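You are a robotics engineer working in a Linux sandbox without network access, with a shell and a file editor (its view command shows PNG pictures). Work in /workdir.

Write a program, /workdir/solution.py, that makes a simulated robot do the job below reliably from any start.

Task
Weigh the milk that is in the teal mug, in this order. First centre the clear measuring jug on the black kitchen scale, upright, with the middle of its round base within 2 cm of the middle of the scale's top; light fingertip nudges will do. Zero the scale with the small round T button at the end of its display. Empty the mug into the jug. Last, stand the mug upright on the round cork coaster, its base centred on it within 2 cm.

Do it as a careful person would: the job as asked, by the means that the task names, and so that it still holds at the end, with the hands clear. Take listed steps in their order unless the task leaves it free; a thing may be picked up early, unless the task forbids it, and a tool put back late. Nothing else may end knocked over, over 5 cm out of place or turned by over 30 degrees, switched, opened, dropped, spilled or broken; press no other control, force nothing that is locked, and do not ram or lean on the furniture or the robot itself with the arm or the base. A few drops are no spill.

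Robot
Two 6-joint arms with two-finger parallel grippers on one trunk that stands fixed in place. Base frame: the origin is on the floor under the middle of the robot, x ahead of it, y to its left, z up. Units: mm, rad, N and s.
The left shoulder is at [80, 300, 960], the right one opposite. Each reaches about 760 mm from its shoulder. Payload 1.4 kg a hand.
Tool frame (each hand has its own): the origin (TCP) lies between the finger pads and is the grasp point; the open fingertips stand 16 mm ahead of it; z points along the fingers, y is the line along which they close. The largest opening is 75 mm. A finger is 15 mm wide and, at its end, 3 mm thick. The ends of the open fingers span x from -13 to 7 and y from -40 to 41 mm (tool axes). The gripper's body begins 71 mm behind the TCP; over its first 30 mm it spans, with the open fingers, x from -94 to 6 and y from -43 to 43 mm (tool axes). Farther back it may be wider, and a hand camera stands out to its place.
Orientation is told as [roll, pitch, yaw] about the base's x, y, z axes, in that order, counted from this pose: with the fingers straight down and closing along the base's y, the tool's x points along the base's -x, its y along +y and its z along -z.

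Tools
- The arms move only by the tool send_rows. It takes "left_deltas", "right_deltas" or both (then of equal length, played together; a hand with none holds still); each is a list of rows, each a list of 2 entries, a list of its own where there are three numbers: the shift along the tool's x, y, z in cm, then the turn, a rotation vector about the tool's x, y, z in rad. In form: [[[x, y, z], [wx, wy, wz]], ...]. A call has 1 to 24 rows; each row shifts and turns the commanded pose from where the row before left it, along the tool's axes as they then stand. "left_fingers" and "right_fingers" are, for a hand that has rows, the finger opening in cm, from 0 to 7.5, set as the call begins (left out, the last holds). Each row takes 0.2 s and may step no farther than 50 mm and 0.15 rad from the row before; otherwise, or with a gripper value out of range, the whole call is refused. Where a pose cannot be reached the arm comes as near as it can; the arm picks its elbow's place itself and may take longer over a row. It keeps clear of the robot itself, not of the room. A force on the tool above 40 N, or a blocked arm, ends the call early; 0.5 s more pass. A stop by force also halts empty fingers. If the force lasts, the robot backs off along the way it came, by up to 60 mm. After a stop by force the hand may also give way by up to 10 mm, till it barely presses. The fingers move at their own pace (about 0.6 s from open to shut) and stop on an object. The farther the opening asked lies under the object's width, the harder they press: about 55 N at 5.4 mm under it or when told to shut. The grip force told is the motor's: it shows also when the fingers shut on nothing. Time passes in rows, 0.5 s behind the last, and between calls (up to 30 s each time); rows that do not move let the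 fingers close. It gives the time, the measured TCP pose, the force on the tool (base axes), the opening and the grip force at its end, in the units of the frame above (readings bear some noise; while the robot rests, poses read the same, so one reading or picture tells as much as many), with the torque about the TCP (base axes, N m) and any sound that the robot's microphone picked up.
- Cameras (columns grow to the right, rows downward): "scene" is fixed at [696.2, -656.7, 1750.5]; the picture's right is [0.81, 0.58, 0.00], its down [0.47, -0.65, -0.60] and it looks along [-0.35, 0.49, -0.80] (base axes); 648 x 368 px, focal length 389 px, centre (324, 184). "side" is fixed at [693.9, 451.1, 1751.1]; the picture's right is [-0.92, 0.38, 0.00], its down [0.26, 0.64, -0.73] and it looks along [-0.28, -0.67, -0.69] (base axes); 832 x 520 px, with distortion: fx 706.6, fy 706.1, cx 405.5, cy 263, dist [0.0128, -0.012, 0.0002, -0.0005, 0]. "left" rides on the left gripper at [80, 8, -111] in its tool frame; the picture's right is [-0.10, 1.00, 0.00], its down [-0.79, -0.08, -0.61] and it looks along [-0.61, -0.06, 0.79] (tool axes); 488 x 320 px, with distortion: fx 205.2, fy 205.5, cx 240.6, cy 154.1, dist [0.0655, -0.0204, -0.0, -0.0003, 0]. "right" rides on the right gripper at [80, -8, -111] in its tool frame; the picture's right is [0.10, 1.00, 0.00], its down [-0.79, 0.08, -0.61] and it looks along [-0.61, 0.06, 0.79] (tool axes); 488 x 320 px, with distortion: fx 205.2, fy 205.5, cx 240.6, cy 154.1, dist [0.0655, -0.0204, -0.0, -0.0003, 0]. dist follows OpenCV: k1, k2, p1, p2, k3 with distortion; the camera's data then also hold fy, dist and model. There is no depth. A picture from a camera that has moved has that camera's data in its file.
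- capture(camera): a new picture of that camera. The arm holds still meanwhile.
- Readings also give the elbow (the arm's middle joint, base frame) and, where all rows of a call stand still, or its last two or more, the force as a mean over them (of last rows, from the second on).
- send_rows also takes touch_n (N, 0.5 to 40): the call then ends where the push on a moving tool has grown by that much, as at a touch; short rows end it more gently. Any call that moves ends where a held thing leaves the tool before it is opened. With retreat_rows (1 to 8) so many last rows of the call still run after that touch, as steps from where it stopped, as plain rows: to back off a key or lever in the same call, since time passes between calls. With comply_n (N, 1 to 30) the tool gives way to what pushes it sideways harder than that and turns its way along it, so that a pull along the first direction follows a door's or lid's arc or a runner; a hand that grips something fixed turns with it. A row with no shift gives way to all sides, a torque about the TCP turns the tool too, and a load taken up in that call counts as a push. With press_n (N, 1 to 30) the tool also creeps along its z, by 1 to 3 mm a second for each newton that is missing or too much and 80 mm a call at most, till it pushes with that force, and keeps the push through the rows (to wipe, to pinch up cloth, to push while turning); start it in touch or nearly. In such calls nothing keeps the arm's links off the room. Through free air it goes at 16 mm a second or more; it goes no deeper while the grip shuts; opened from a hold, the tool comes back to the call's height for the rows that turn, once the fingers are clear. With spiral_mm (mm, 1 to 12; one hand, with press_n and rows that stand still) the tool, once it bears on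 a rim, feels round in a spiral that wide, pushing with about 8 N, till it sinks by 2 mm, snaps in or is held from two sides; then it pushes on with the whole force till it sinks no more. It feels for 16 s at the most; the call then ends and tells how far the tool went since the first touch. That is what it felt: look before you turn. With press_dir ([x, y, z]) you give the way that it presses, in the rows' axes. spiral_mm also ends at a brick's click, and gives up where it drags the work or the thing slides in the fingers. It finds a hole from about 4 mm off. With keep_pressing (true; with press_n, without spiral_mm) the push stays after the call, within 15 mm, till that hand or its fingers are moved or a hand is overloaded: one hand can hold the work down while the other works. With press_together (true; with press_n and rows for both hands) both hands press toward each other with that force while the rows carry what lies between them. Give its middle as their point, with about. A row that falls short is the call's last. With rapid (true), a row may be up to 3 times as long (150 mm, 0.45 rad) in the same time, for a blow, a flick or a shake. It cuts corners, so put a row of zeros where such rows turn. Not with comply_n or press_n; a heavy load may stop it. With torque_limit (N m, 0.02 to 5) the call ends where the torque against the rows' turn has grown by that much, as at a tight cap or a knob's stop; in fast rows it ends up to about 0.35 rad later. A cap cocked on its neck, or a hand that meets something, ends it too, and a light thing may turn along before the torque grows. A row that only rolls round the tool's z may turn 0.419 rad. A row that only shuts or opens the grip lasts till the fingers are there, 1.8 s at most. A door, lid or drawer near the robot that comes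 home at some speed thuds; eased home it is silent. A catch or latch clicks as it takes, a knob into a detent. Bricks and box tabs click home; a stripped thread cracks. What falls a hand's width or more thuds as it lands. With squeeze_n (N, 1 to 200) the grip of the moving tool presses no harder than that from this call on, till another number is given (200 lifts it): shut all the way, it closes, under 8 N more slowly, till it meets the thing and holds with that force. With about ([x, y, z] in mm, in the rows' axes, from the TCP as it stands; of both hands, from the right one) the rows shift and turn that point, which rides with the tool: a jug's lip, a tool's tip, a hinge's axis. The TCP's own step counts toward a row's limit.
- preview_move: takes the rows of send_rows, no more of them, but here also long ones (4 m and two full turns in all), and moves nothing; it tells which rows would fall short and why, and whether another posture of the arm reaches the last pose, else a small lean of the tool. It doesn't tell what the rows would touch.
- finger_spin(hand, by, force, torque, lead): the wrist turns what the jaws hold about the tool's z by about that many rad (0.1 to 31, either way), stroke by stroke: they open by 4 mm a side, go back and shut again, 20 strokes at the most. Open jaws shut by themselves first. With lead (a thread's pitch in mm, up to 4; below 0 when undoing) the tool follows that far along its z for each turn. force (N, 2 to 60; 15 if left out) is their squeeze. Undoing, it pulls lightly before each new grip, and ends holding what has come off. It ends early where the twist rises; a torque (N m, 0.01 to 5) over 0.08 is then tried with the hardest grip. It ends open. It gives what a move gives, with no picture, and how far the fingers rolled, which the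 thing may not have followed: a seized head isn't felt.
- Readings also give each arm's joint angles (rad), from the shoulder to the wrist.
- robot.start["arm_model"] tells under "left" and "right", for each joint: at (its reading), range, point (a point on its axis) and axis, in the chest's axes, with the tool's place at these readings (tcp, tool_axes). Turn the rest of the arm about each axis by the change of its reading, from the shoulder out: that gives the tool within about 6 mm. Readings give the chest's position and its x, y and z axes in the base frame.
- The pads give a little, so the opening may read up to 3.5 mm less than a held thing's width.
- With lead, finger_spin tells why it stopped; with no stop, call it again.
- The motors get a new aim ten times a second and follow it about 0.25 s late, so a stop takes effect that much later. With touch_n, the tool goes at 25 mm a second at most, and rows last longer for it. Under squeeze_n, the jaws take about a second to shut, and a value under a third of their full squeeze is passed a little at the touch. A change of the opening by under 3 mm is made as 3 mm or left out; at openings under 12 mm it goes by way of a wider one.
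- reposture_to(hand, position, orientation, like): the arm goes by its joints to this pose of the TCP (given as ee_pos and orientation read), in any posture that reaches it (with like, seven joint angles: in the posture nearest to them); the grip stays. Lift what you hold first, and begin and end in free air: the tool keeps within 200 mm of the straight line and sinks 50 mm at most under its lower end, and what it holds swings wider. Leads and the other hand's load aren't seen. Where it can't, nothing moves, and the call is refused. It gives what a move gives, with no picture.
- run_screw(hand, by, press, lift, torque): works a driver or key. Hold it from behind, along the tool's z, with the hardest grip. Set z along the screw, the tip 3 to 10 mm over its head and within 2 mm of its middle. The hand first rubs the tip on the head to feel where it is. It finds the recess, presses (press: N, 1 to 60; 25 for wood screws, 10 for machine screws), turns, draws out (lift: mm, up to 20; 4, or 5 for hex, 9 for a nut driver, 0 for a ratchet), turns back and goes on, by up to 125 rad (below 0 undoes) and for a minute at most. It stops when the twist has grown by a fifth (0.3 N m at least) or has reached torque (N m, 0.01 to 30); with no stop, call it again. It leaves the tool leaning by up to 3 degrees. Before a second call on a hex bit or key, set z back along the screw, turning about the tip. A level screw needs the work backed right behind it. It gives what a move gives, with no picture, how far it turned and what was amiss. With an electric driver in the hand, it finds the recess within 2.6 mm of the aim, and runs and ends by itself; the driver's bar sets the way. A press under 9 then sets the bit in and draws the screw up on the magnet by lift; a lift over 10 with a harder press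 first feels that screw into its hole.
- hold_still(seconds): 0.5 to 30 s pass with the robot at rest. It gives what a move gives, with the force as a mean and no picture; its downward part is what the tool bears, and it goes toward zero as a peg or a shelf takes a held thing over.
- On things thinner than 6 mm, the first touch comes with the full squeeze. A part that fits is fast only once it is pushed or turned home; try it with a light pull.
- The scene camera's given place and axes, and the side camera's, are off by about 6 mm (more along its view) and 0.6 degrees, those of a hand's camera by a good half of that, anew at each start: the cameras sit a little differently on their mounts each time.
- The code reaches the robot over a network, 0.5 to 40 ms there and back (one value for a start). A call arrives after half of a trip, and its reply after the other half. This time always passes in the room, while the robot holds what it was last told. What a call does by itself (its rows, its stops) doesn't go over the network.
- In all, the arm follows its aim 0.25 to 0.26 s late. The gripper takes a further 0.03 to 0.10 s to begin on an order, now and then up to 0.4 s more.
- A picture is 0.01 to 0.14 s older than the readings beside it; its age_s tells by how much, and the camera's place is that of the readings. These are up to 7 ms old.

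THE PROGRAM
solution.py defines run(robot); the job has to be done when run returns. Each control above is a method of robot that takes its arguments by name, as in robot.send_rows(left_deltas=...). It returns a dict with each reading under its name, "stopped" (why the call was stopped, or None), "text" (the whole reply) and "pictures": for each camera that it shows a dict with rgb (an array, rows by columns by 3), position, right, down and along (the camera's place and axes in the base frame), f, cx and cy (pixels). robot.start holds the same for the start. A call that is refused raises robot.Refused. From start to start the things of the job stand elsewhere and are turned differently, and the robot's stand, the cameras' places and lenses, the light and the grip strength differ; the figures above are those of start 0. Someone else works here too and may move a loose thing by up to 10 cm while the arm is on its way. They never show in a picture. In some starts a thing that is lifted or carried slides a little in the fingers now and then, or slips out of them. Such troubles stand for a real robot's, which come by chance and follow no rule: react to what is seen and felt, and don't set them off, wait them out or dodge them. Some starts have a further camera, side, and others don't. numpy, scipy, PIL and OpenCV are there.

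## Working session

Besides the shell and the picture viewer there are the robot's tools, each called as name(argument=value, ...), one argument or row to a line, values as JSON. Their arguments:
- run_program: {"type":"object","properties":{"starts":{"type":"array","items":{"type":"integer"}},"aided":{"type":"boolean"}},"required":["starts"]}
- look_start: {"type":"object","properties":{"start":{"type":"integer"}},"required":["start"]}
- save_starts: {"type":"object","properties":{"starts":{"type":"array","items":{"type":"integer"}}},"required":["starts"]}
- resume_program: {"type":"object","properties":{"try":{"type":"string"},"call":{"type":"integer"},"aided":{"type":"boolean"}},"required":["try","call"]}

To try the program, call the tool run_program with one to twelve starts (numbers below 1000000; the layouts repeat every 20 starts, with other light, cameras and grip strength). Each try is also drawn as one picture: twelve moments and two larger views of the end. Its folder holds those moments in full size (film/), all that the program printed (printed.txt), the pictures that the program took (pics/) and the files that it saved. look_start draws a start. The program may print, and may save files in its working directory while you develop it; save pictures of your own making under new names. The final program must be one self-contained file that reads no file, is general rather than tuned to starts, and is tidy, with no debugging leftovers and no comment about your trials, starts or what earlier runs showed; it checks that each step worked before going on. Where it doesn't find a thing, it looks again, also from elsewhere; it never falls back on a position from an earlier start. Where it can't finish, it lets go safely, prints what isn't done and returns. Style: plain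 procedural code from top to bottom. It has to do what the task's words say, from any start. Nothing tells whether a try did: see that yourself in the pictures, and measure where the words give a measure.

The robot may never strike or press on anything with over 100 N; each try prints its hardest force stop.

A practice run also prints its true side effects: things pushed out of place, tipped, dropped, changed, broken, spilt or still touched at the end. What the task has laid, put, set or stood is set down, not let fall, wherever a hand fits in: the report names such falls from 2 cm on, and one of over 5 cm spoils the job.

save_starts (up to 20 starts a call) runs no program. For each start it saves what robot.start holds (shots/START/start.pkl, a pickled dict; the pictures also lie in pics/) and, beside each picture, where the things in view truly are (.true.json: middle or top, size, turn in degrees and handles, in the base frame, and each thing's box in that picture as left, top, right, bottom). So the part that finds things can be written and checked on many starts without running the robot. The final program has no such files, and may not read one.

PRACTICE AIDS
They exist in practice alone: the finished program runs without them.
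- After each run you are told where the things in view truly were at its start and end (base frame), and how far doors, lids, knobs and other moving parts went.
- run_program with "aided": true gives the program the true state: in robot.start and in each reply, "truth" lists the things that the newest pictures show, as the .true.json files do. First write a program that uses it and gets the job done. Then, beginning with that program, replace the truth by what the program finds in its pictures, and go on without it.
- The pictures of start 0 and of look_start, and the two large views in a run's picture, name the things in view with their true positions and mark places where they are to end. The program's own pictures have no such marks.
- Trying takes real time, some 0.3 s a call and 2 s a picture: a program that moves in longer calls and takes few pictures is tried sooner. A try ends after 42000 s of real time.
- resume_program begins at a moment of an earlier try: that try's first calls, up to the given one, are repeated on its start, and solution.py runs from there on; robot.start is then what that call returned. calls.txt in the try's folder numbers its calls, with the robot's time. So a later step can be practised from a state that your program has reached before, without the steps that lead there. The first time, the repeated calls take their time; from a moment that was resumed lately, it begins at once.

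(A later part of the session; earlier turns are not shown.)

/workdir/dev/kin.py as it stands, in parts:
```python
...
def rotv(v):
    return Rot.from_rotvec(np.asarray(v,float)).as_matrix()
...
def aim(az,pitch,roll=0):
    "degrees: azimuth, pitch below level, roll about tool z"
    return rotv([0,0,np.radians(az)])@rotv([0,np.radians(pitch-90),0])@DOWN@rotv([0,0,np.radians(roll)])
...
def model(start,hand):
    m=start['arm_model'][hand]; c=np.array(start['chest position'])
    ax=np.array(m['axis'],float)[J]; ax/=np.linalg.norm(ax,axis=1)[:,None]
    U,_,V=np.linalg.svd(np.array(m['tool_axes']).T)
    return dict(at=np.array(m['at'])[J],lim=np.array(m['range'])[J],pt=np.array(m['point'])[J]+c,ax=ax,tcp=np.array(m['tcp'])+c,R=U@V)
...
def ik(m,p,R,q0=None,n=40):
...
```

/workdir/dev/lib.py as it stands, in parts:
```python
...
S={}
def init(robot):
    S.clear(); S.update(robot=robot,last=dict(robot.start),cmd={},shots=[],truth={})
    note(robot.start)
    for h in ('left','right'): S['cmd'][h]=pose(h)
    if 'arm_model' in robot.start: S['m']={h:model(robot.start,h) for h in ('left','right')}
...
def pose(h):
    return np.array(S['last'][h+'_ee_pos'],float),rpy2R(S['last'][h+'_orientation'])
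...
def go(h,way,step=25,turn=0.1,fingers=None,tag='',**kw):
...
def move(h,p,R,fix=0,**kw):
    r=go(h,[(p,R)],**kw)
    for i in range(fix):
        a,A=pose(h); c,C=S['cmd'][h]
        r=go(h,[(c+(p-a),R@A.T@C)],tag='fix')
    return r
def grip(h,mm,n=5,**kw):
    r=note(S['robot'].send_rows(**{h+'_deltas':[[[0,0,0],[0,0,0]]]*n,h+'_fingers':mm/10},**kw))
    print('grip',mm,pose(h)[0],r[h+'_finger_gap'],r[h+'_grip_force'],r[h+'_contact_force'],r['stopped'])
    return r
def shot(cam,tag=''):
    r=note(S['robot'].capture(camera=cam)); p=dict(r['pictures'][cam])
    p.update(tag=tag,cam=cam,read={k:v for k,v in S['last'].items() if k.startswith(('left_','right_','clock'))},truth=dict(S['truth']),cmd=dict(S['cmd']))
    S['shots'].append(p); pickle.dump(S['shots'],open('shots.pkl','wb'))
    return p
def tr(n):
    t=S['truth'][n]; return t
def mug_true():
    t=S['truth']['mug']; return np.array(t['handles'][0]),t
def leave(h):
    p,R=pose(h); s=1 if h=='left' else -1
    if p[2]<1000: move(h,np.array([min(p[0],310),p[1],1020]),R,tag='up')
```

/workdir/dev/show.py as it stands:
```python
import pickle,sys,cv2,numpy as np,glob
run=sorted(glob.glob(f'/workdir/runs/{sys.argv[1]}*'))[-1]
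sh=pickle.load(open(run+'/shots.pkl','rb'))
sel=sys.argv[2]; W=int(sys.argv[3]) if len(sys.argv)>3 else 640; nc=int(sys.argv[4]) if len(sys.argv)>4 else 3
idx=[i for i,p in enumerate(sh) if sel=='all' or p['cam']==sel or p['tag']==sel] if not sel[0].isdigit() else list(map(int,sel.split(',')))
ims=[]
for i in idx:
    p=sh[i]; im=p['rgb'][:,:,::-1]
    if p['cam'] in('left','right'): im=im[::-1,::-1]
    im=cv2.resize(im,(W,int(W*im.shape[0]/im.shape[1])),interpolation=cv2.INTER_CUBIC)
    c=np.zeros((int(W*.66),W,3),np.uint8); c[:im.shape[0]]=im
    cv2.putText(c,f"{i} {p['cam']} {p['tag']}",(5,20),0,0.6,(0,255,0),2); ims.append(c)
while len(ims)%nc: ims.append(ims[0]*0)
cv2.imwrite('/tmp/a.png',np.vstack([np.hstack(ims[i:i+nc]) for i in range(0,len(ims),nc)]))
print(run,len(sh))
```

run_program(
  starts=[14],
  aided=true,
)

```text
start 14: the program ran to its end; ended at 15 s after 23 calls; force stops 0; side effects: none; picture: runs/004_start14/film.png
truly, at the start (base frame, mm): measuring jug middle [538.0, -80.0, 1010.0], turned 90.0 degrees; kitchen scale middle [500.0, -50.0, 929.0], turned -90.0 degrees; kitchen scale tare button middle [414.0, -105.0, 939.0], slid to -0.0 (shut 0.0, open 2.0); mug middle [603.0, -310.0, 968.0], turned 90.0 degrees; coaster middle [499.0, -453.0, 923.0], turned -128.0 degrees; jerky pouch middle [465.0, -705.0, 1020.0], turned -180.0 degrees; mints pouch middle [450.0, -750.0, 1017.0], turned -180.0 degrees; wooden catch-all bowl middle [465.0, -750.0, 970.0], turned 90.0 degrees; baking cabinet drawer middle [582.0, 385.0, 774.0], slid to 0.0 (shut 0.0, open 385.0); trail mix pouch middle [485.0, -795.0, 1035.0], turned -180.0 degrees; linen cabinet top drawer middle [582.0, -460.0, 774.0], slid to 0.0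 (shut 0.0, open 385.0); sponge middle [660.0, 60.0, 934.0]
truly, at the end (base frame, mm): measuring jug middle [538.0, -80.0, 1010.0], turned 90.0 degrees; kitchen scale middle [500.0, -50.0, 929.0], turned -90.0 degrees; kitchen scale tare button middle [414.0, -105.0, 939.0], slid to -0.0 (shut 0.0, open 2.0); mug middle [620.0, -306.0, 968.0], turned 58.0 degrees; coaster middle [499.0, -453.0, 923.0], turned -128.0 degrees; bowl middle [750.0, -180.0, 951.0], turned 90.0 degrees; spoon middle [771.0, -40.0, 923.0], turned 98.0 degrees; pepper jar cap middle [875.0, -320.0, 1008.0], turned 150.0 degrees; salt jar cap middle [880.0, -250.0, 1008.0], turned 130.0 degrees; pepper jar middle [875.0, -320.0, 966.0], turned 150.0 degrees; salt jar middle [880.0, -250.0, 966.0], turned 130.0 degrees; linen cabinet top drawer middle [582.0, -460.0, 774.0], slid to 0.0 (shut 0.0, open 385.0); sponge middle [660.0, 60.0, 934.0]; baking cabinet drawer middle [582.0, 385.0, 774.0], slid to 0.0 (shut 0.0, open 385.0)
truly, parts that move: kitchen scale tare button slides from 0 (shut) to 2 (open) mm: -0 at the start, -0 to -0 on the way, -0 at the end; baking cabinet drawer slides from 0 (shut) to 385 (open) mm: 0 at the start, 0 to 0 on the way, 0 at the end; linen cabinet top drawer slides from 0 (shut) to 385 (open) mm: 0 at the start, 0 to 0 on the way, 0 at the end
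  2.4 r view       [ 376.2 -331.3 1078.5] err [-3.8 -1.3 -1.5] rot [0.42 0.53 0.19] F [0.2, 1.0, 0.2] gap 74.9 0.0 []
  4.0 r view2      [ 472.4 -259.9 1072. ] err [-0.6 -0.9  2. ] rot [ 0.   -0.21  0.  ] F [3.4, 0.4, 2.8] gap 74.9 0.1 []
  5.3 r pre70      [ 543.8 -255.9 1017.8] err [-0.49  3.1   5.68] rot [ 0.43 -0.58  0.27] F [1.9, 1.1, 3.6] gap 30.1 0.0 []
  6.0 r fix        [ 544.8 -258.6 1011.9] err [0.01 3.5  5.45] rot [ 0.55 -0.77  0.18] F [-0.2, 1.3, 2.9] gap 30.1 0.0 []
  6.9 r pre35      [ 570.  -257.4  992.2] err [-3.65  1.6  -0.86] rot [ 0.    0.39 -0.23] F [-6.8, -0.9, -2.3] gap 30.1 0.1 []
  7.6 r fix        [ 572.6 -260.9  991.7] err [-4.69 -0.3  -2.22] rot [ 0.28  0.67 -0.08] F [-4.9, -0.1, -1.1] gap 30.1 0.1 []
  9.2 r in         [ 599.2 -257.8  976.9] err [-3.8  1.2  2.9] rot [ 0.31 -0.01  0.19] F [-6.1, 0.7, -0.7] gap 30.1 0.1 []
grip 0 [ 599.3 -258.4  976.4] 9.4 58.9 [-5.9, 1.2, -0.2] None
{'name': 'mug', 'centre': [609.0, -308.0, 968.0], 'size': [117.0, 78.0, 95.0], 'yaw': 79.0, 'tilt': 0, 'foot_top_z': [920.0, 1015.0], 'handles': [[618.0, -257.0, 974.0]]}
STOP lift stopped in row 8 (right hand): the held thing left the tool; the commanded pose is now the measured one []
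 13.2 r lift       [ 602.7 -257.6 1015.9] err [ -0.3   1.4 -18.1] rot [0.35 0.91 0.18] F [-0.4, -0.6, 0.7] gap 0.0 43.9 []
{'name': 'mug', 'centre': [620.0, -306.0, 968.0], 'size': [117.0, 78.0, 95.0], 'yaw': 58.0, 'tilt': 0, 'foot_top_z': [920.0, 1015.0], 'handles': [[647.0, -262.0, 974.0]]}
 15.4 r lift       [ 555.3 -259.5 1087.3] err [ 2.3 -0.5 -6.7] rot [0.09 0.51 0.03] F [2.2, -0.8, -0.4] gap 0.0 44.4 []
{'name': 'mug', 'centre': [620.0, -306.0, 968.0], 'size': [117.0, 78.0, 95.0], 'yaw': 58.0, 'tilt': 0, 'foot_top_z': [920.0, 1015.0], 'handles': [[647.0, -262.0, 974.0]]}
```

```bash
cd /workdir/dev; python3 show.py 004 all 640 3
```

```text
/workdir/runs/004_start14 13
```

View /tmp/a.png

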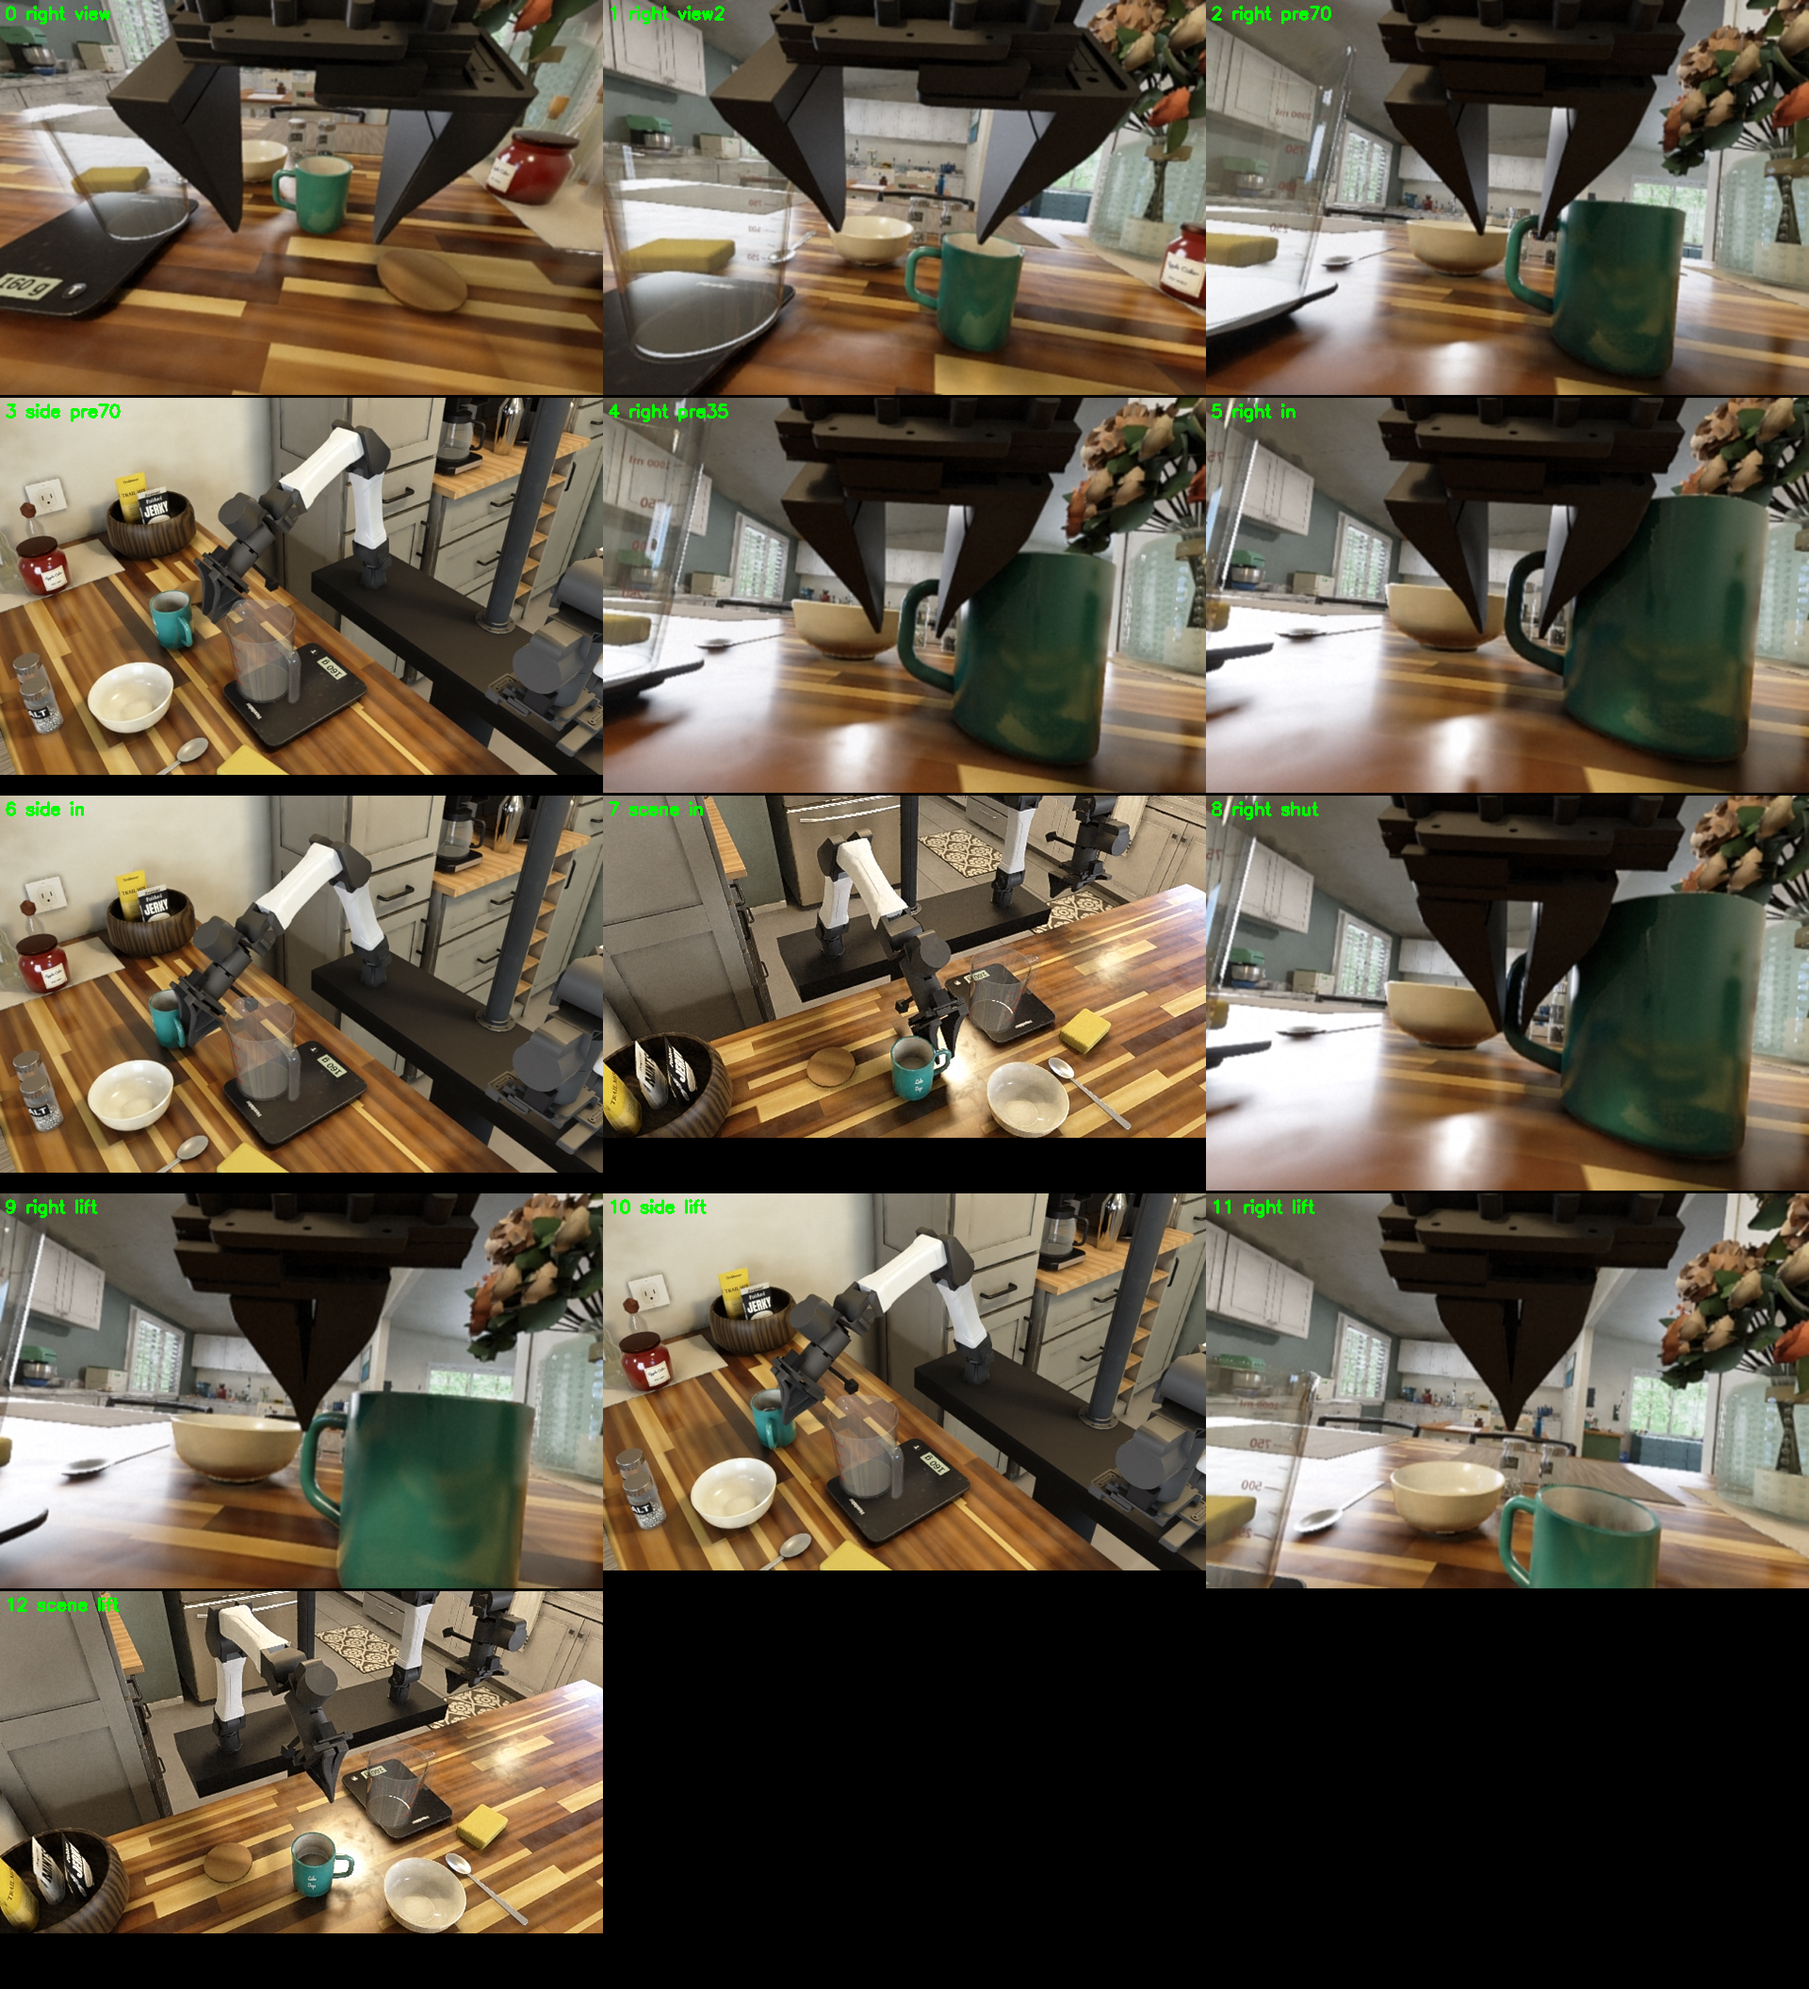

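```bash
cd /workdir/dev; python3 - <<'E'
import pickle
for p in pickle.load(open('/workdir/runs/004_start14/shots.pkl','rb')): print(p['tag'],p['cam'],p['truth']['mug']['centre'],p['truth']['mug']['yaw'])
E
cat > ../solution.py <<'E'
import sys; sys.path.insert(0,'/workdir/dev')
from lib import *
def run(robot):
    init(robot); h='right'
    leave(h); leave('left')
    move(h,np.array([380,-330,1100.]),aim(0,60),tag='up')
    move('left',np.array([380,300,1100.]),aim(0,60),tag='up')
    move(h,np.array([480,-70,1250.]),aim(20,10),tag='show',fingers=30)
    move('left',np.array([470,60,1230.]),aim(-60,38),tag='look'); shot('left','a'); shot('side','a')
    move(h,np.array([480,-70,1250.]),aim(20,10,-90),tag='show'); shot('left','b'); shot('side','b')
    grip(h,0); shot('left','c'); shot('right','c')
    move(h,np.array([480,-70,1250.]),aim(20,10,0),tag='show'); shot('left','d')
    move(h,np.array([600,-70,1330.]),aim(20,0,0),tag='show'); shot('left','e'); shot('side','e'); shot('scene','e')
E
```

```text
view right [603.0, -310.0, 968.0] 90.0
view2 right [603.0, -310.0, 968.0] 90.0
pre70 right [603.0, -310.0, 968.0] 90.0
pre70 side [603.0, -310.0, 968.0] 90.0
pre35 right [603.0, -310.0, 968.0] 90.0
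in right [609.0, -309.0, 968.0] 79.0
in side [609.0, -309.0, 968.0] 79.0
in scene [609.0, -309.0, 968.0] 79.0
shut right [609.0, -308.0, 968.0] 79.0
lift right [620.0, -306.0, 968.0] 58.0
lift side [620.0, -306.0, 968.0] 58.0
lift right [620.0, -306.0, 968.0] 58.0
lift scene [620.0, -306.0, 968.0] 58.0
```

run_program(
  starts=[14],
)

```text
start 14: the program ran to its end; ended at 21 s after 18 calls; force stops 0; side effects: none; picture: runs/005_start14/film.png
truly, at the start (base frame, mm): measuring jug middle [538.0, -80.0, 1010.0], turned 90.0 degrees; kitchen scale middle [500.0, -50.0, 929.0], turned -90.0 degrees; kitchen scale tare button middle [414.0, -105.0, 939.0], slid to -0.0 (shut 0.0, open 2.0); mug middle [603.0, -310.0, 968.0], turned 90.0 degrees; coaster middle [499.0, -453.0, 923.0], turned -128.0 degrees; jerky pouch middle [465.0, -705.0, 1020.0], turned -180.0 degrees; mints pouch middle [450.0, -750.0, 1017.0], turned -180.0 degrees; wooden catch-all bowl middle [465.0, -750.0, 970.0], turned 90.0 degrees; baking cabinet drawer middle [582.0, 385.0, 774.0], slid to 0.0 (shut 0.0, open 385.0); trail mix pouch middle [485.0, -795.0, 1035.0], turned -180.0 degrees; linen cabinet top drawer middle [582.0, -460.0, 774.0], slid to 0.0 (shut 0.0, open 385.0); sponge middle [660.0, 60.0, 934.0]
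truly, at the end (base frame, mm): measuring jug middle [538.0, -80.0, 1010.0], turned 90.0 degrees; kitchen scale middle [500.0, -50.0, 929.0], turned -90.0 degrees; kitchen scale tare button middle [414.0, -105.0, 939.0], slid to -0.0 (shut 0.0, open 2.0); mug middle [603.0, -310.0, 968.0], turned 90.0 degrees; coaster middle [499.0, -453.0, 923.0], turned -128.0 degrees; sponge middle [660.0, 60.0, 934.0]; bowl middle [750.0, -180.0, 951.0], turned 90.0 degrees; spoon middle [771.0, -40.0, 923.0], turned 98.0 degrees; salt jar cap middle [880.0, -250.0, 1008.0], turned 130.0 degrees
truly, parts that move: kitchen scale tare button slides from 0 (shut) to 2 (open) mm: -0 at the start, -0 to -0 on the way, -0 at the end; baking cabinet drawer slides from 0 (shut) to 385 (open) mm: 0 at the start, 0 to 0 on the way, 0 at the end; linen cabinet top drawer slides from 0 (shut) to 385 (open) mm: 0 at the start, 0 to 0 on the way, 0 at the end
  2.5 r up         [ 378.6 -331.4 1097.4] err [-1.4 -1.4 -2.6] rot [0.25 0.49 0.03] F [4.6, 1.0, 4.4] gap 74.9 0.0 []
  4.2 l up         [ 379.1  301.4 1096. ] err [-0.9  1.4 -4. ] rot [-0.2   1.01  0.  ] F [2.8, -0.3, 2.2] gap 74.9 0.0 []
  7.3 r show       [ 477.8  -73.2 1246.9] err [-2.2 -3.2 -3.1] rot [ 0.16  0.8  -0.27] F [-3.5, -3.0, -4.2] gap 30.1 0.0 []
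STOP look None ['row 10 (row 10: joint 4 at its end (1 is at the shoulder); short by 25.0 mm and 0.087 rad)']
  9.8 l look       [ 449.9  121.9 1185.8] err [-20.1  61.9 -44.2] rot [ 3.93  6.77 15.4 ] F [5.5, -1.1, 4.0] gap 74.9 0.1 []
 13.5 r show       [ 482.9  -70.1 1246.7] err [ 2.9 -0.1 -3.3] rot [-0.09  0.59 -0.11] F [1.8, 0.7, -0.6] gap 30.1 0.1 []
grip 0 [ 482.7  -69.6 1246.9] 0.0 43.9 [3.3, 2.1, 2.6] None
 19.0 r show       [ 481.   -69.6 1247.9] err [ 1.   0.4 -2.1] rot [-0.46  0.15  0.2 ] F [0.1, 0.0, 0.2] gap 0.0 43.4 []
STOP show None ['row 6 (row 6: the arm is stretched; short by 18.0 mm and 0.017 rad)']
 20.7 r show       [ 588.1  -68.6 1314.5] err [-11.9   1.4 -15.5] rot [-0.61  1.78 -0.18] F [-1.5, 0.5, -1.6] gap 0.0 43.7 []
```

```bash
cd /workdir/dev; python3 show.py 005 0,2,4,6,1,8 900 2
```

```text
/workdir/runs/005_start14 10
```

View /tmp/a.png

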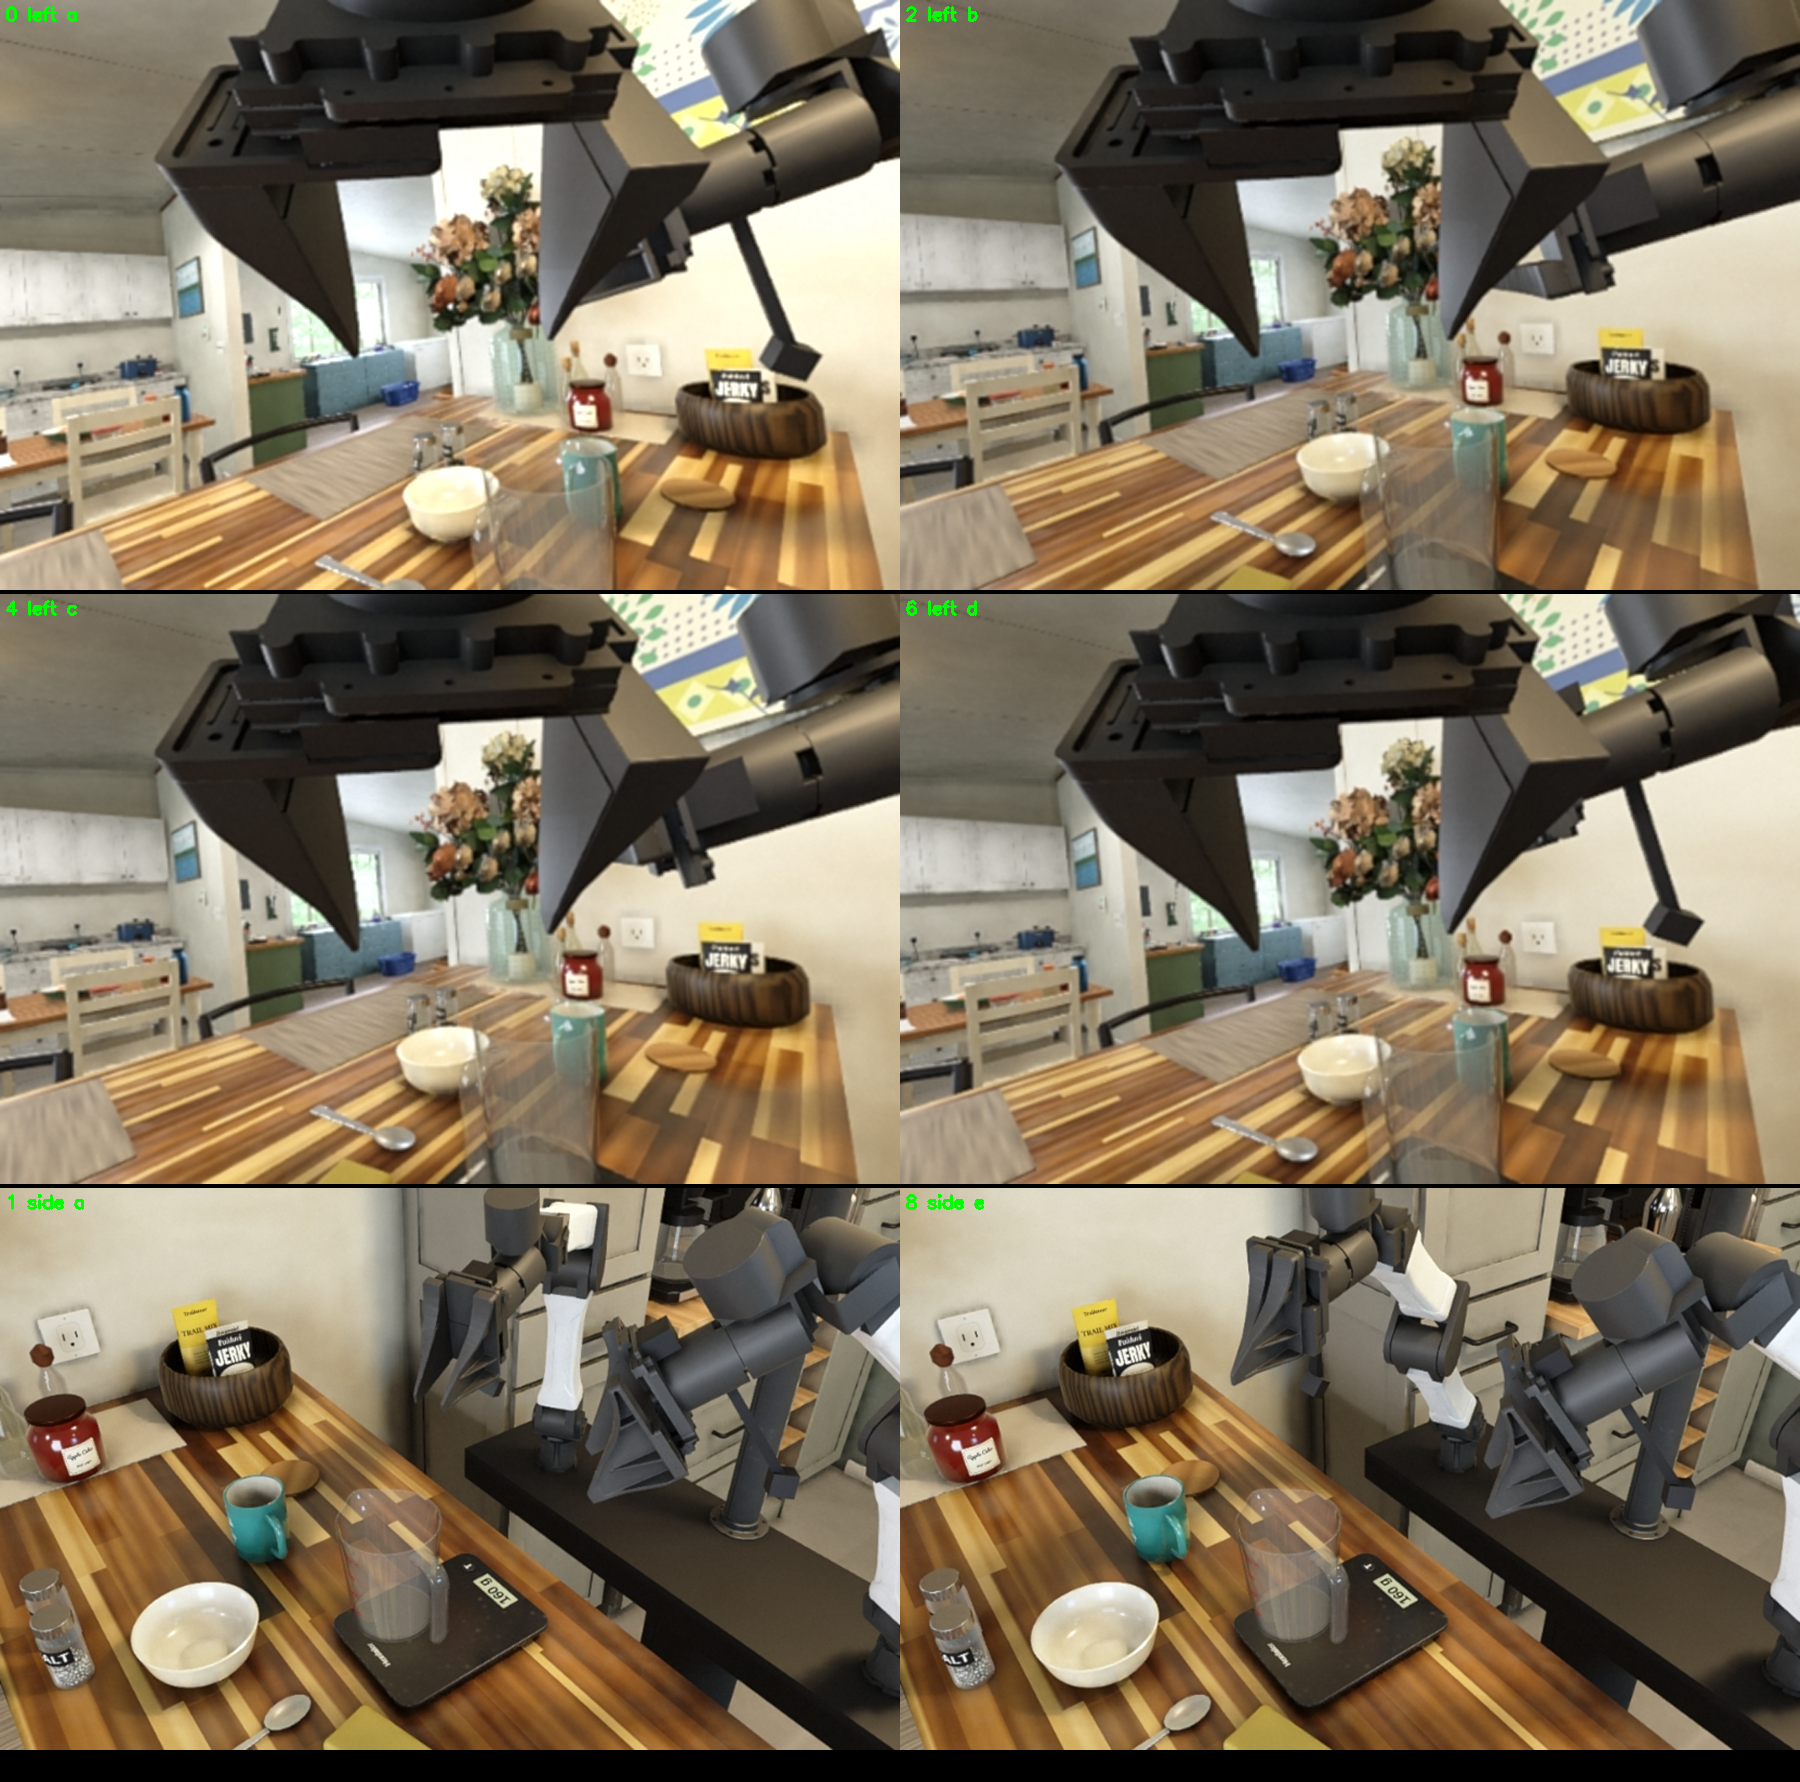

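```bash
cd /workdir/dev; cat > vis.py <<'E'
import numpy as np, cv2, pickle, glob, json
from kin import *
np.set_printoptions(precision=2,suppress=True,linewidth=170)
def load(run):
    return pickle.load(open(sorted(glob.glob(f'/workdir/runs/{run}*'))[-1]+'/shots.pkl','rb'))
def start(s):
    d=pickle.load(open(f'/workdir/shots/{s}/start.pkl','rb')); T={}
    for f in glob.glob(f'/workdir/shots/{s}/pics/*.true.json'):
        for t in json.load(open(f))['things']: T[t['name']]=t
    return d,T
def axes(p): return np.array([p['right'],p['down'],p['along']],float)
def project(p,X):
    c=(np.asarray(X,float)-p['position'])@axes(p).T
    z=np.maximum(c[...,2],1); x=c[...,0]/z; y=c[...,1]/z
    k=p.get('dist',np.zeros(5)); r=np.minimum(x*x+y*y,3); g=1+k[0]*r+k[1]*r*r+k[4]*r**3
    return np.stack([p['f']*(x*g+2*k[2]*x*y+k[3]*(r+2*x*x))+p['cx'],p.get('fy',p['f'])*(y*g+k[2]*(r+2*y*y)+2*k[3]*x*y)+p['cy']],-1)
def rays(p,uv):
    K=np.array([[p['f'],0,p['cx']],[0,p.get('fy',p['f']),p['cy']],[0,0,1]])
    n=cv2.undistortPoints(np.asarray(uv,float).reshape(-1,1,2),K,np.array(p.get('dist',np.zeros(5)),float)).reshape(-1,2)
    return np.c_[n,np.ones(len(n))]@axes(p)
def plane_view(p,O,A,B,na,nb,mm=1):
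    a,b=np.meshgrid(np.arange(na)*mm,np.arange(nb)*mm)
    uv=project(p,np.asarray(O,float)+a[...,None]*np.asarray(A,float)+b[...,None]*np.asarray(B,float)).astype(np.float32)
    return cv2.remap(p['rgb'],uv[...,0],uv[...,1],cv2.INTER_CUBIC)
def save(ims,nc,path='/tmp/a.png'):
    H=max(i.shape[0] for i in ims);W=max(i.shape[1] for i in ims); o=[]
    for i in ims:
        if i.ndim==2: i=np.dstack([i]*3)
        c=np.zeros((H,W,3),np.uint8); c[:i.shape[0],:i.shape[1]]=np.clip(i,0,255); o.append(c)
    while len(o)%nc: o.append(o[0]*0)
    cv2.imwrite(path,np.vstack([np.hstack(o[i:i+nc]) for i in range(0,len(o),nc)])[:,:,::-1])
def grid(im,step,col=(255,255,0)):
    im=im.copy(); im[::step,::3]=col; im[::3,::step]=col; return im
E
cat > t2.py <<'E'
from vis import *
sh=load('004'); ims=[]
for i in (1,2,4):
    p=sh[i]
    v=plane_view(p,[603,-329.5+100,1030],[0,-1,0],[0,0,-1],640,520,0.25)
    ims.append(grid((255*(v/255.)**0.6).astype(np.uint8),40))
for i in (1,2,4):
    p=sh[i]
    v=plane_view(p,[603,-329.5+100,1030],[0,-1,0],[0,0,-1],640,520,0.25).astype(float)
    ims.append(128+400*(v[...,1]-v[...,0])/(v[...,1]+v[...,0]+10))
save(ims,3)
E
python3 t2.py
```

```text
(no output)
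```

View /tmp/a.png

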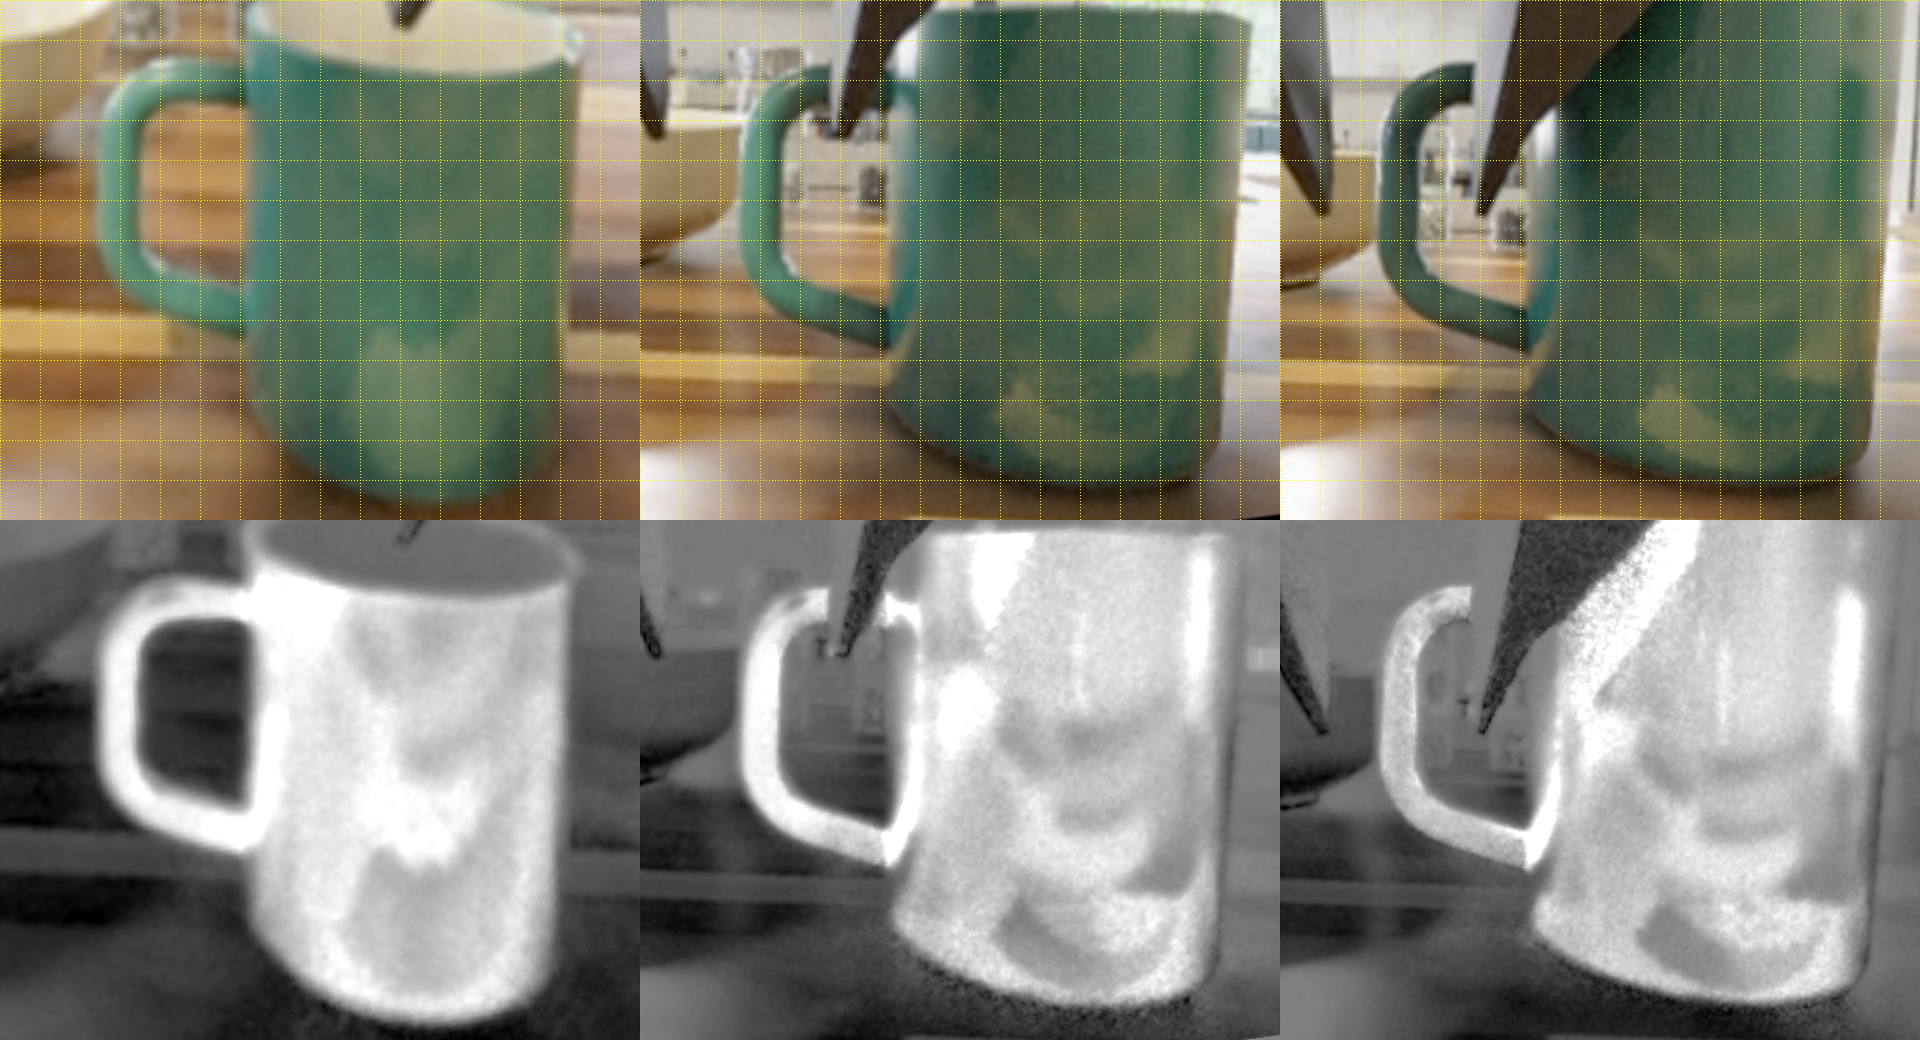

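```bash
cd /workdir/dev; cat > t3.py <<'E'
import pickle,numpy as np
from kin import *
np.set_printoptions(precision=2,suppress=True,linewidth=160)
d=pickle.load(open('../shots/0/start.pkl','rb'))
m=model(d,'right')
# mug frame: x away from handle, z up, origin base centre
def path(jug,beta,tipz,yaw,phi,ths=(30,45,60,75,90,100,112)):
    Rg=aim(0,beta); tcp=np.array([-45,0,tipz])-16*Rg[:,2]
    l=np.array([np.cos(np.radians(phi)),np.sin(np.radians(phi)),0]); lip=l*39+[0,0,95]
    Y=rotv([0,0,np.radians(yaw)]); ax=np.cross([0,0,1],l); q=None; out=[]
    for th in ths:
        Q=Y@rotv(ax*np.radians(th)); L=Y@l
        back=25; t=np.radians(th)
        hgt=20+max(0,min(95*np.cos(t),(60-back)/np.tan(t)))
        P=np.r_[jug,1083+hgt]-L*back
        q,e,mg=ik(m,P+Q@(tcp-lip),Q@Rg,q)
        if e>1: q=None
        out.append(mg if e<1 else -1)
    return out
for jug in ([650,0],[600,-50],[500,-50],[500,-150],[500,0]):
  for beta,tipz in ((25,50),(32,40),(38,27)):
    res=[]
    for yaw in range(-20,80,10):
        for phi in (60,75,90,105,120,-60,-75,-90,-105,-120):
            o=path(jug,beta,tipz,yaw,phi); res.append((min(o),yaw,phi,o))
    res.sort(reverse=True)
    print(jug,beta,[(round(float(r[0]),2),r[1],r[2]) for r in res[:6]],'phi90:',[(round(float(r[0]),2),r[1],r[2]) for r in res if abs(r[2])==90][:3])
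E
time python3 t3.py
```

```text
[650, 0] 25 [(0.41, 50, 105), (0.37, 10, -105), (0.35, 0, -105), (0.33, 40, 105), (0.27, 20, -105), (0.24, 30, 105)] phi90: [(0.12, 10, -90), (0.1, 40, 90), (0.08, 20, -90)]
[650, 0] 32 [(0.32, 40, 105), (0.31, 10, -105), (0.26, 20, -105), (0.23, 30, 105), (0.2, 50, 120), (0.18, 10, -120)] phi90: [(-1.0, 70, 90), (-1.0, 70, -90), (-1.0, 60, 90)]
[650, 0] 38 [(0.21, 20, -120), (0.2, 30, 120), (0.18, 30, -120), (0.17, 20, 120), (0.15, 40, -120), (0.14, 10, 120)] phi90: [(-1.0, 70, 90), (-1.0, 70, -90), (-1.0, 60, 90)]
[600, -50] 25 [(0.44, 10, -60), (0.44, 40, 60), (0.24, 20, -105), (0.24, 30, 105), (0.24, 10, -105), (0.24, 40, 105)] phi90: [(0.2, 60, 90), (0.2, -10, -90), (0.15, 50, 90)]
[600, -50] 32 [(0.24, 0, -105), (0.24, 10, -105), (0.24, 40, 105), (0.24, 50, 105), (0.23, 30, 105), (0.23, 20, -105)] phi90: [(0.2, 60, 90), (0.2, -10, -90), (0.15, 50, 90)]
[600, -50] 38 [(0.27, -10, -105), (0.27, 60, 105), (0.27, 0, -105), (0.27, 50, 105), (0.26, 40, 105), (0.26, 10, -105)] phi90: [(0.14, 50, 90), (0.14, 0, -90), (0.08, 40, 90)]
[500, -50] 25 [(0.4, 10, -60), (0.38, 50, 60), (0.33, 40, 60), (0.32, 20, -60), (0.29, -20, -90), (0.24, 20, 75)] phi90: [(0.29, -20, -90), (0.23, 70, 90), (0.23, -10, -90)]
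[500, -50] 32 [(0.36, 10, -60), (0.35, 50, 60), (0.3, -20, -90), (0.24, 70, 90), (0.23, -10, -90), (0.22, 40, 60)] phi90: [(0.3, -20, -90), (0.24, 70, 90), (0.23, -10, -90)]
[500, -50] 38 [(0.3, -20, -90), (0.28, 10, -60), (0.27, 50, 60), (0.24, 70, 90), (0.23, -10, -90), (0.18, 60, 90)] phi90: [(0.3, -20, -90), (0.24, 70, 90), (0.23, -10, -90)]
[500, -150] 25 [(0.43, 0, -60), (0.41, 40, 60), (0.32, 70, 90), (0.31, 30, 60), (0.28, 10, -60), (0.25, -10, -60)] phi90: [(0.32, 70, 90), (0.25, 60, 90), (0.23, -20, -90)]
[500, -150] 32 [(0.36, 40, 60), (0.32, 0, -60), (0.32, 70, 90), (0.25, 60, 90), (0.23, -20, -90), (0.2, -10, -60)] phi90: [(0.32, 70, 90), (0.25, 60, 90), (0.23, -20, -90)]
[500, -150] 38 [(0.32, 70, 90), (0.28, 40, 60), (0.25, 60, 90), (0.23, 0, -60), (0.23, -20, -90), (0.18, 50, 90)] phi90: [(0.32, 70, 90), (0.25, 60, 90), (0.23, -20, -90)]
[500, 0] 25 [(0.43, 50, 60), (0.4, 20, -60), (0.29, 10, -60), (0.28, -20, -90), (0.28, 40, 60), (0.27, 30, -60)] phi90: [(0.28, -20, -90), (0.25, -10, -90), (0.21, 70, 90)]
[500, 0] 32 [(0.31, 50, 60), (0.29, 20, -60), (0.26, -10, -90), (0.24, 10, -60), (0.22, 60, 60), (0.21, 70, 90)] phi90: [(0.26, -10, -90), (0.21, 70, 90), (0.2, 0, -90)]
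[500, 0] 38 [(0.26, -10, -90), (0.22, 50, 60), (0.21, 70, 90), (0.2, 20, -60), (0.2, 0, -90), (0.17, 10, -60)] phi90: [(0.26, -10, -90), (0.21, 70, 90), (0.2, 0, -90)]
real	0m20.820s
user	0m20.999s
sys	0m0.016s
```

```bash
cd /workdir/dev; cat >> lib.py <<'E'
def first_ok(h,cands):
    for p,R in cands:
        q,e,mg=ik(S['m'][h],np.asarray(p,float),R)
        if e<1 and mg>0.08 and q[2]>0.4: return np.asarray(p,float),R
    print('none feasible'); return np.asarray(p,float),R
E
cat > ../solution.py <<'E'
import sys; sys.path.insert(0,'/workdir/dev')
from lib import *
def run(robot):
    init(robot)
    leave('right'); leave('left')
    sc=np.array(tr('kitchen scale')['centre']); Hj=np.array(tr('measuring jug')['handles'][0]); B=np.array(tr('kitchen scale tare button')['handles'][0])
    H,t=mug_true(); C=np.array(tr('coaster')['centre'])
    h='left'; home=pose(h)
    p,R=first_ok(h,[([sc[0]-170,sc[1]+110,1050],aim(-30,b)) for b in (70,65,60,55,50,45)])
    move(h,p,R,tag='L1',step=35,turn=.14); shot(h,'L1')
    R=aim(0,22); G=Hj+[0,0,5]
    move(h,G-R[:,2]*110,R,fingers=40,tag='L2'); shot(h,'L2')
    move(h,G-R[:,2]*45,R,tag='L3'); shot(h,'L3')
    go(h,[(G-R[:,2]*130,R),(np.array([300,250,1060.]),aim(0,65))],step=35,turn=.14,fingers=75,tag='back')
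    h='right'
    p,R=first_ok(h,[([sc[0]-160,sc[1]-70,1045],aim(22,b)) for b in (75,70,65,60,55,50,45)])
    move(h,p,R,tag='R2',step=35,turn=.14); shot(h,'R2')
    R=aim(25,46)
    move(h,B-R[:,2]*16+[-15,-7,40],R,fingers=0,tag='R3'); shot(h,'R3')
    move(h,B-R[:,2]*16+[-60,-30,130],R,fingers=75,tag='up')
    p,R=first_ok(h,[([C[0]-80,C[1],1075],aim(0,b)) for b in (75,70,65,60,55,50,45,40,35,30)])
    move(h,p,R,tag='R6',step=35,turn=.14); shot(h,'R6')
    p,R=first_ok(h,[([H[0]-140,H[1]-30,1050],aim(0,b)) for b in (70,65,60,55,50,45,40)])
    go(h,[(p+[0,0,25],aim(0,45)),(p,R)],tag='R4',step=35,turn=.14); shot(h,'R4')
    R=aim(0,33)
    move(h,H-R[:,2]*50,R,fingers=30,tag='R5'); shot(h,'R5')
E
```

```text
(no output)
```

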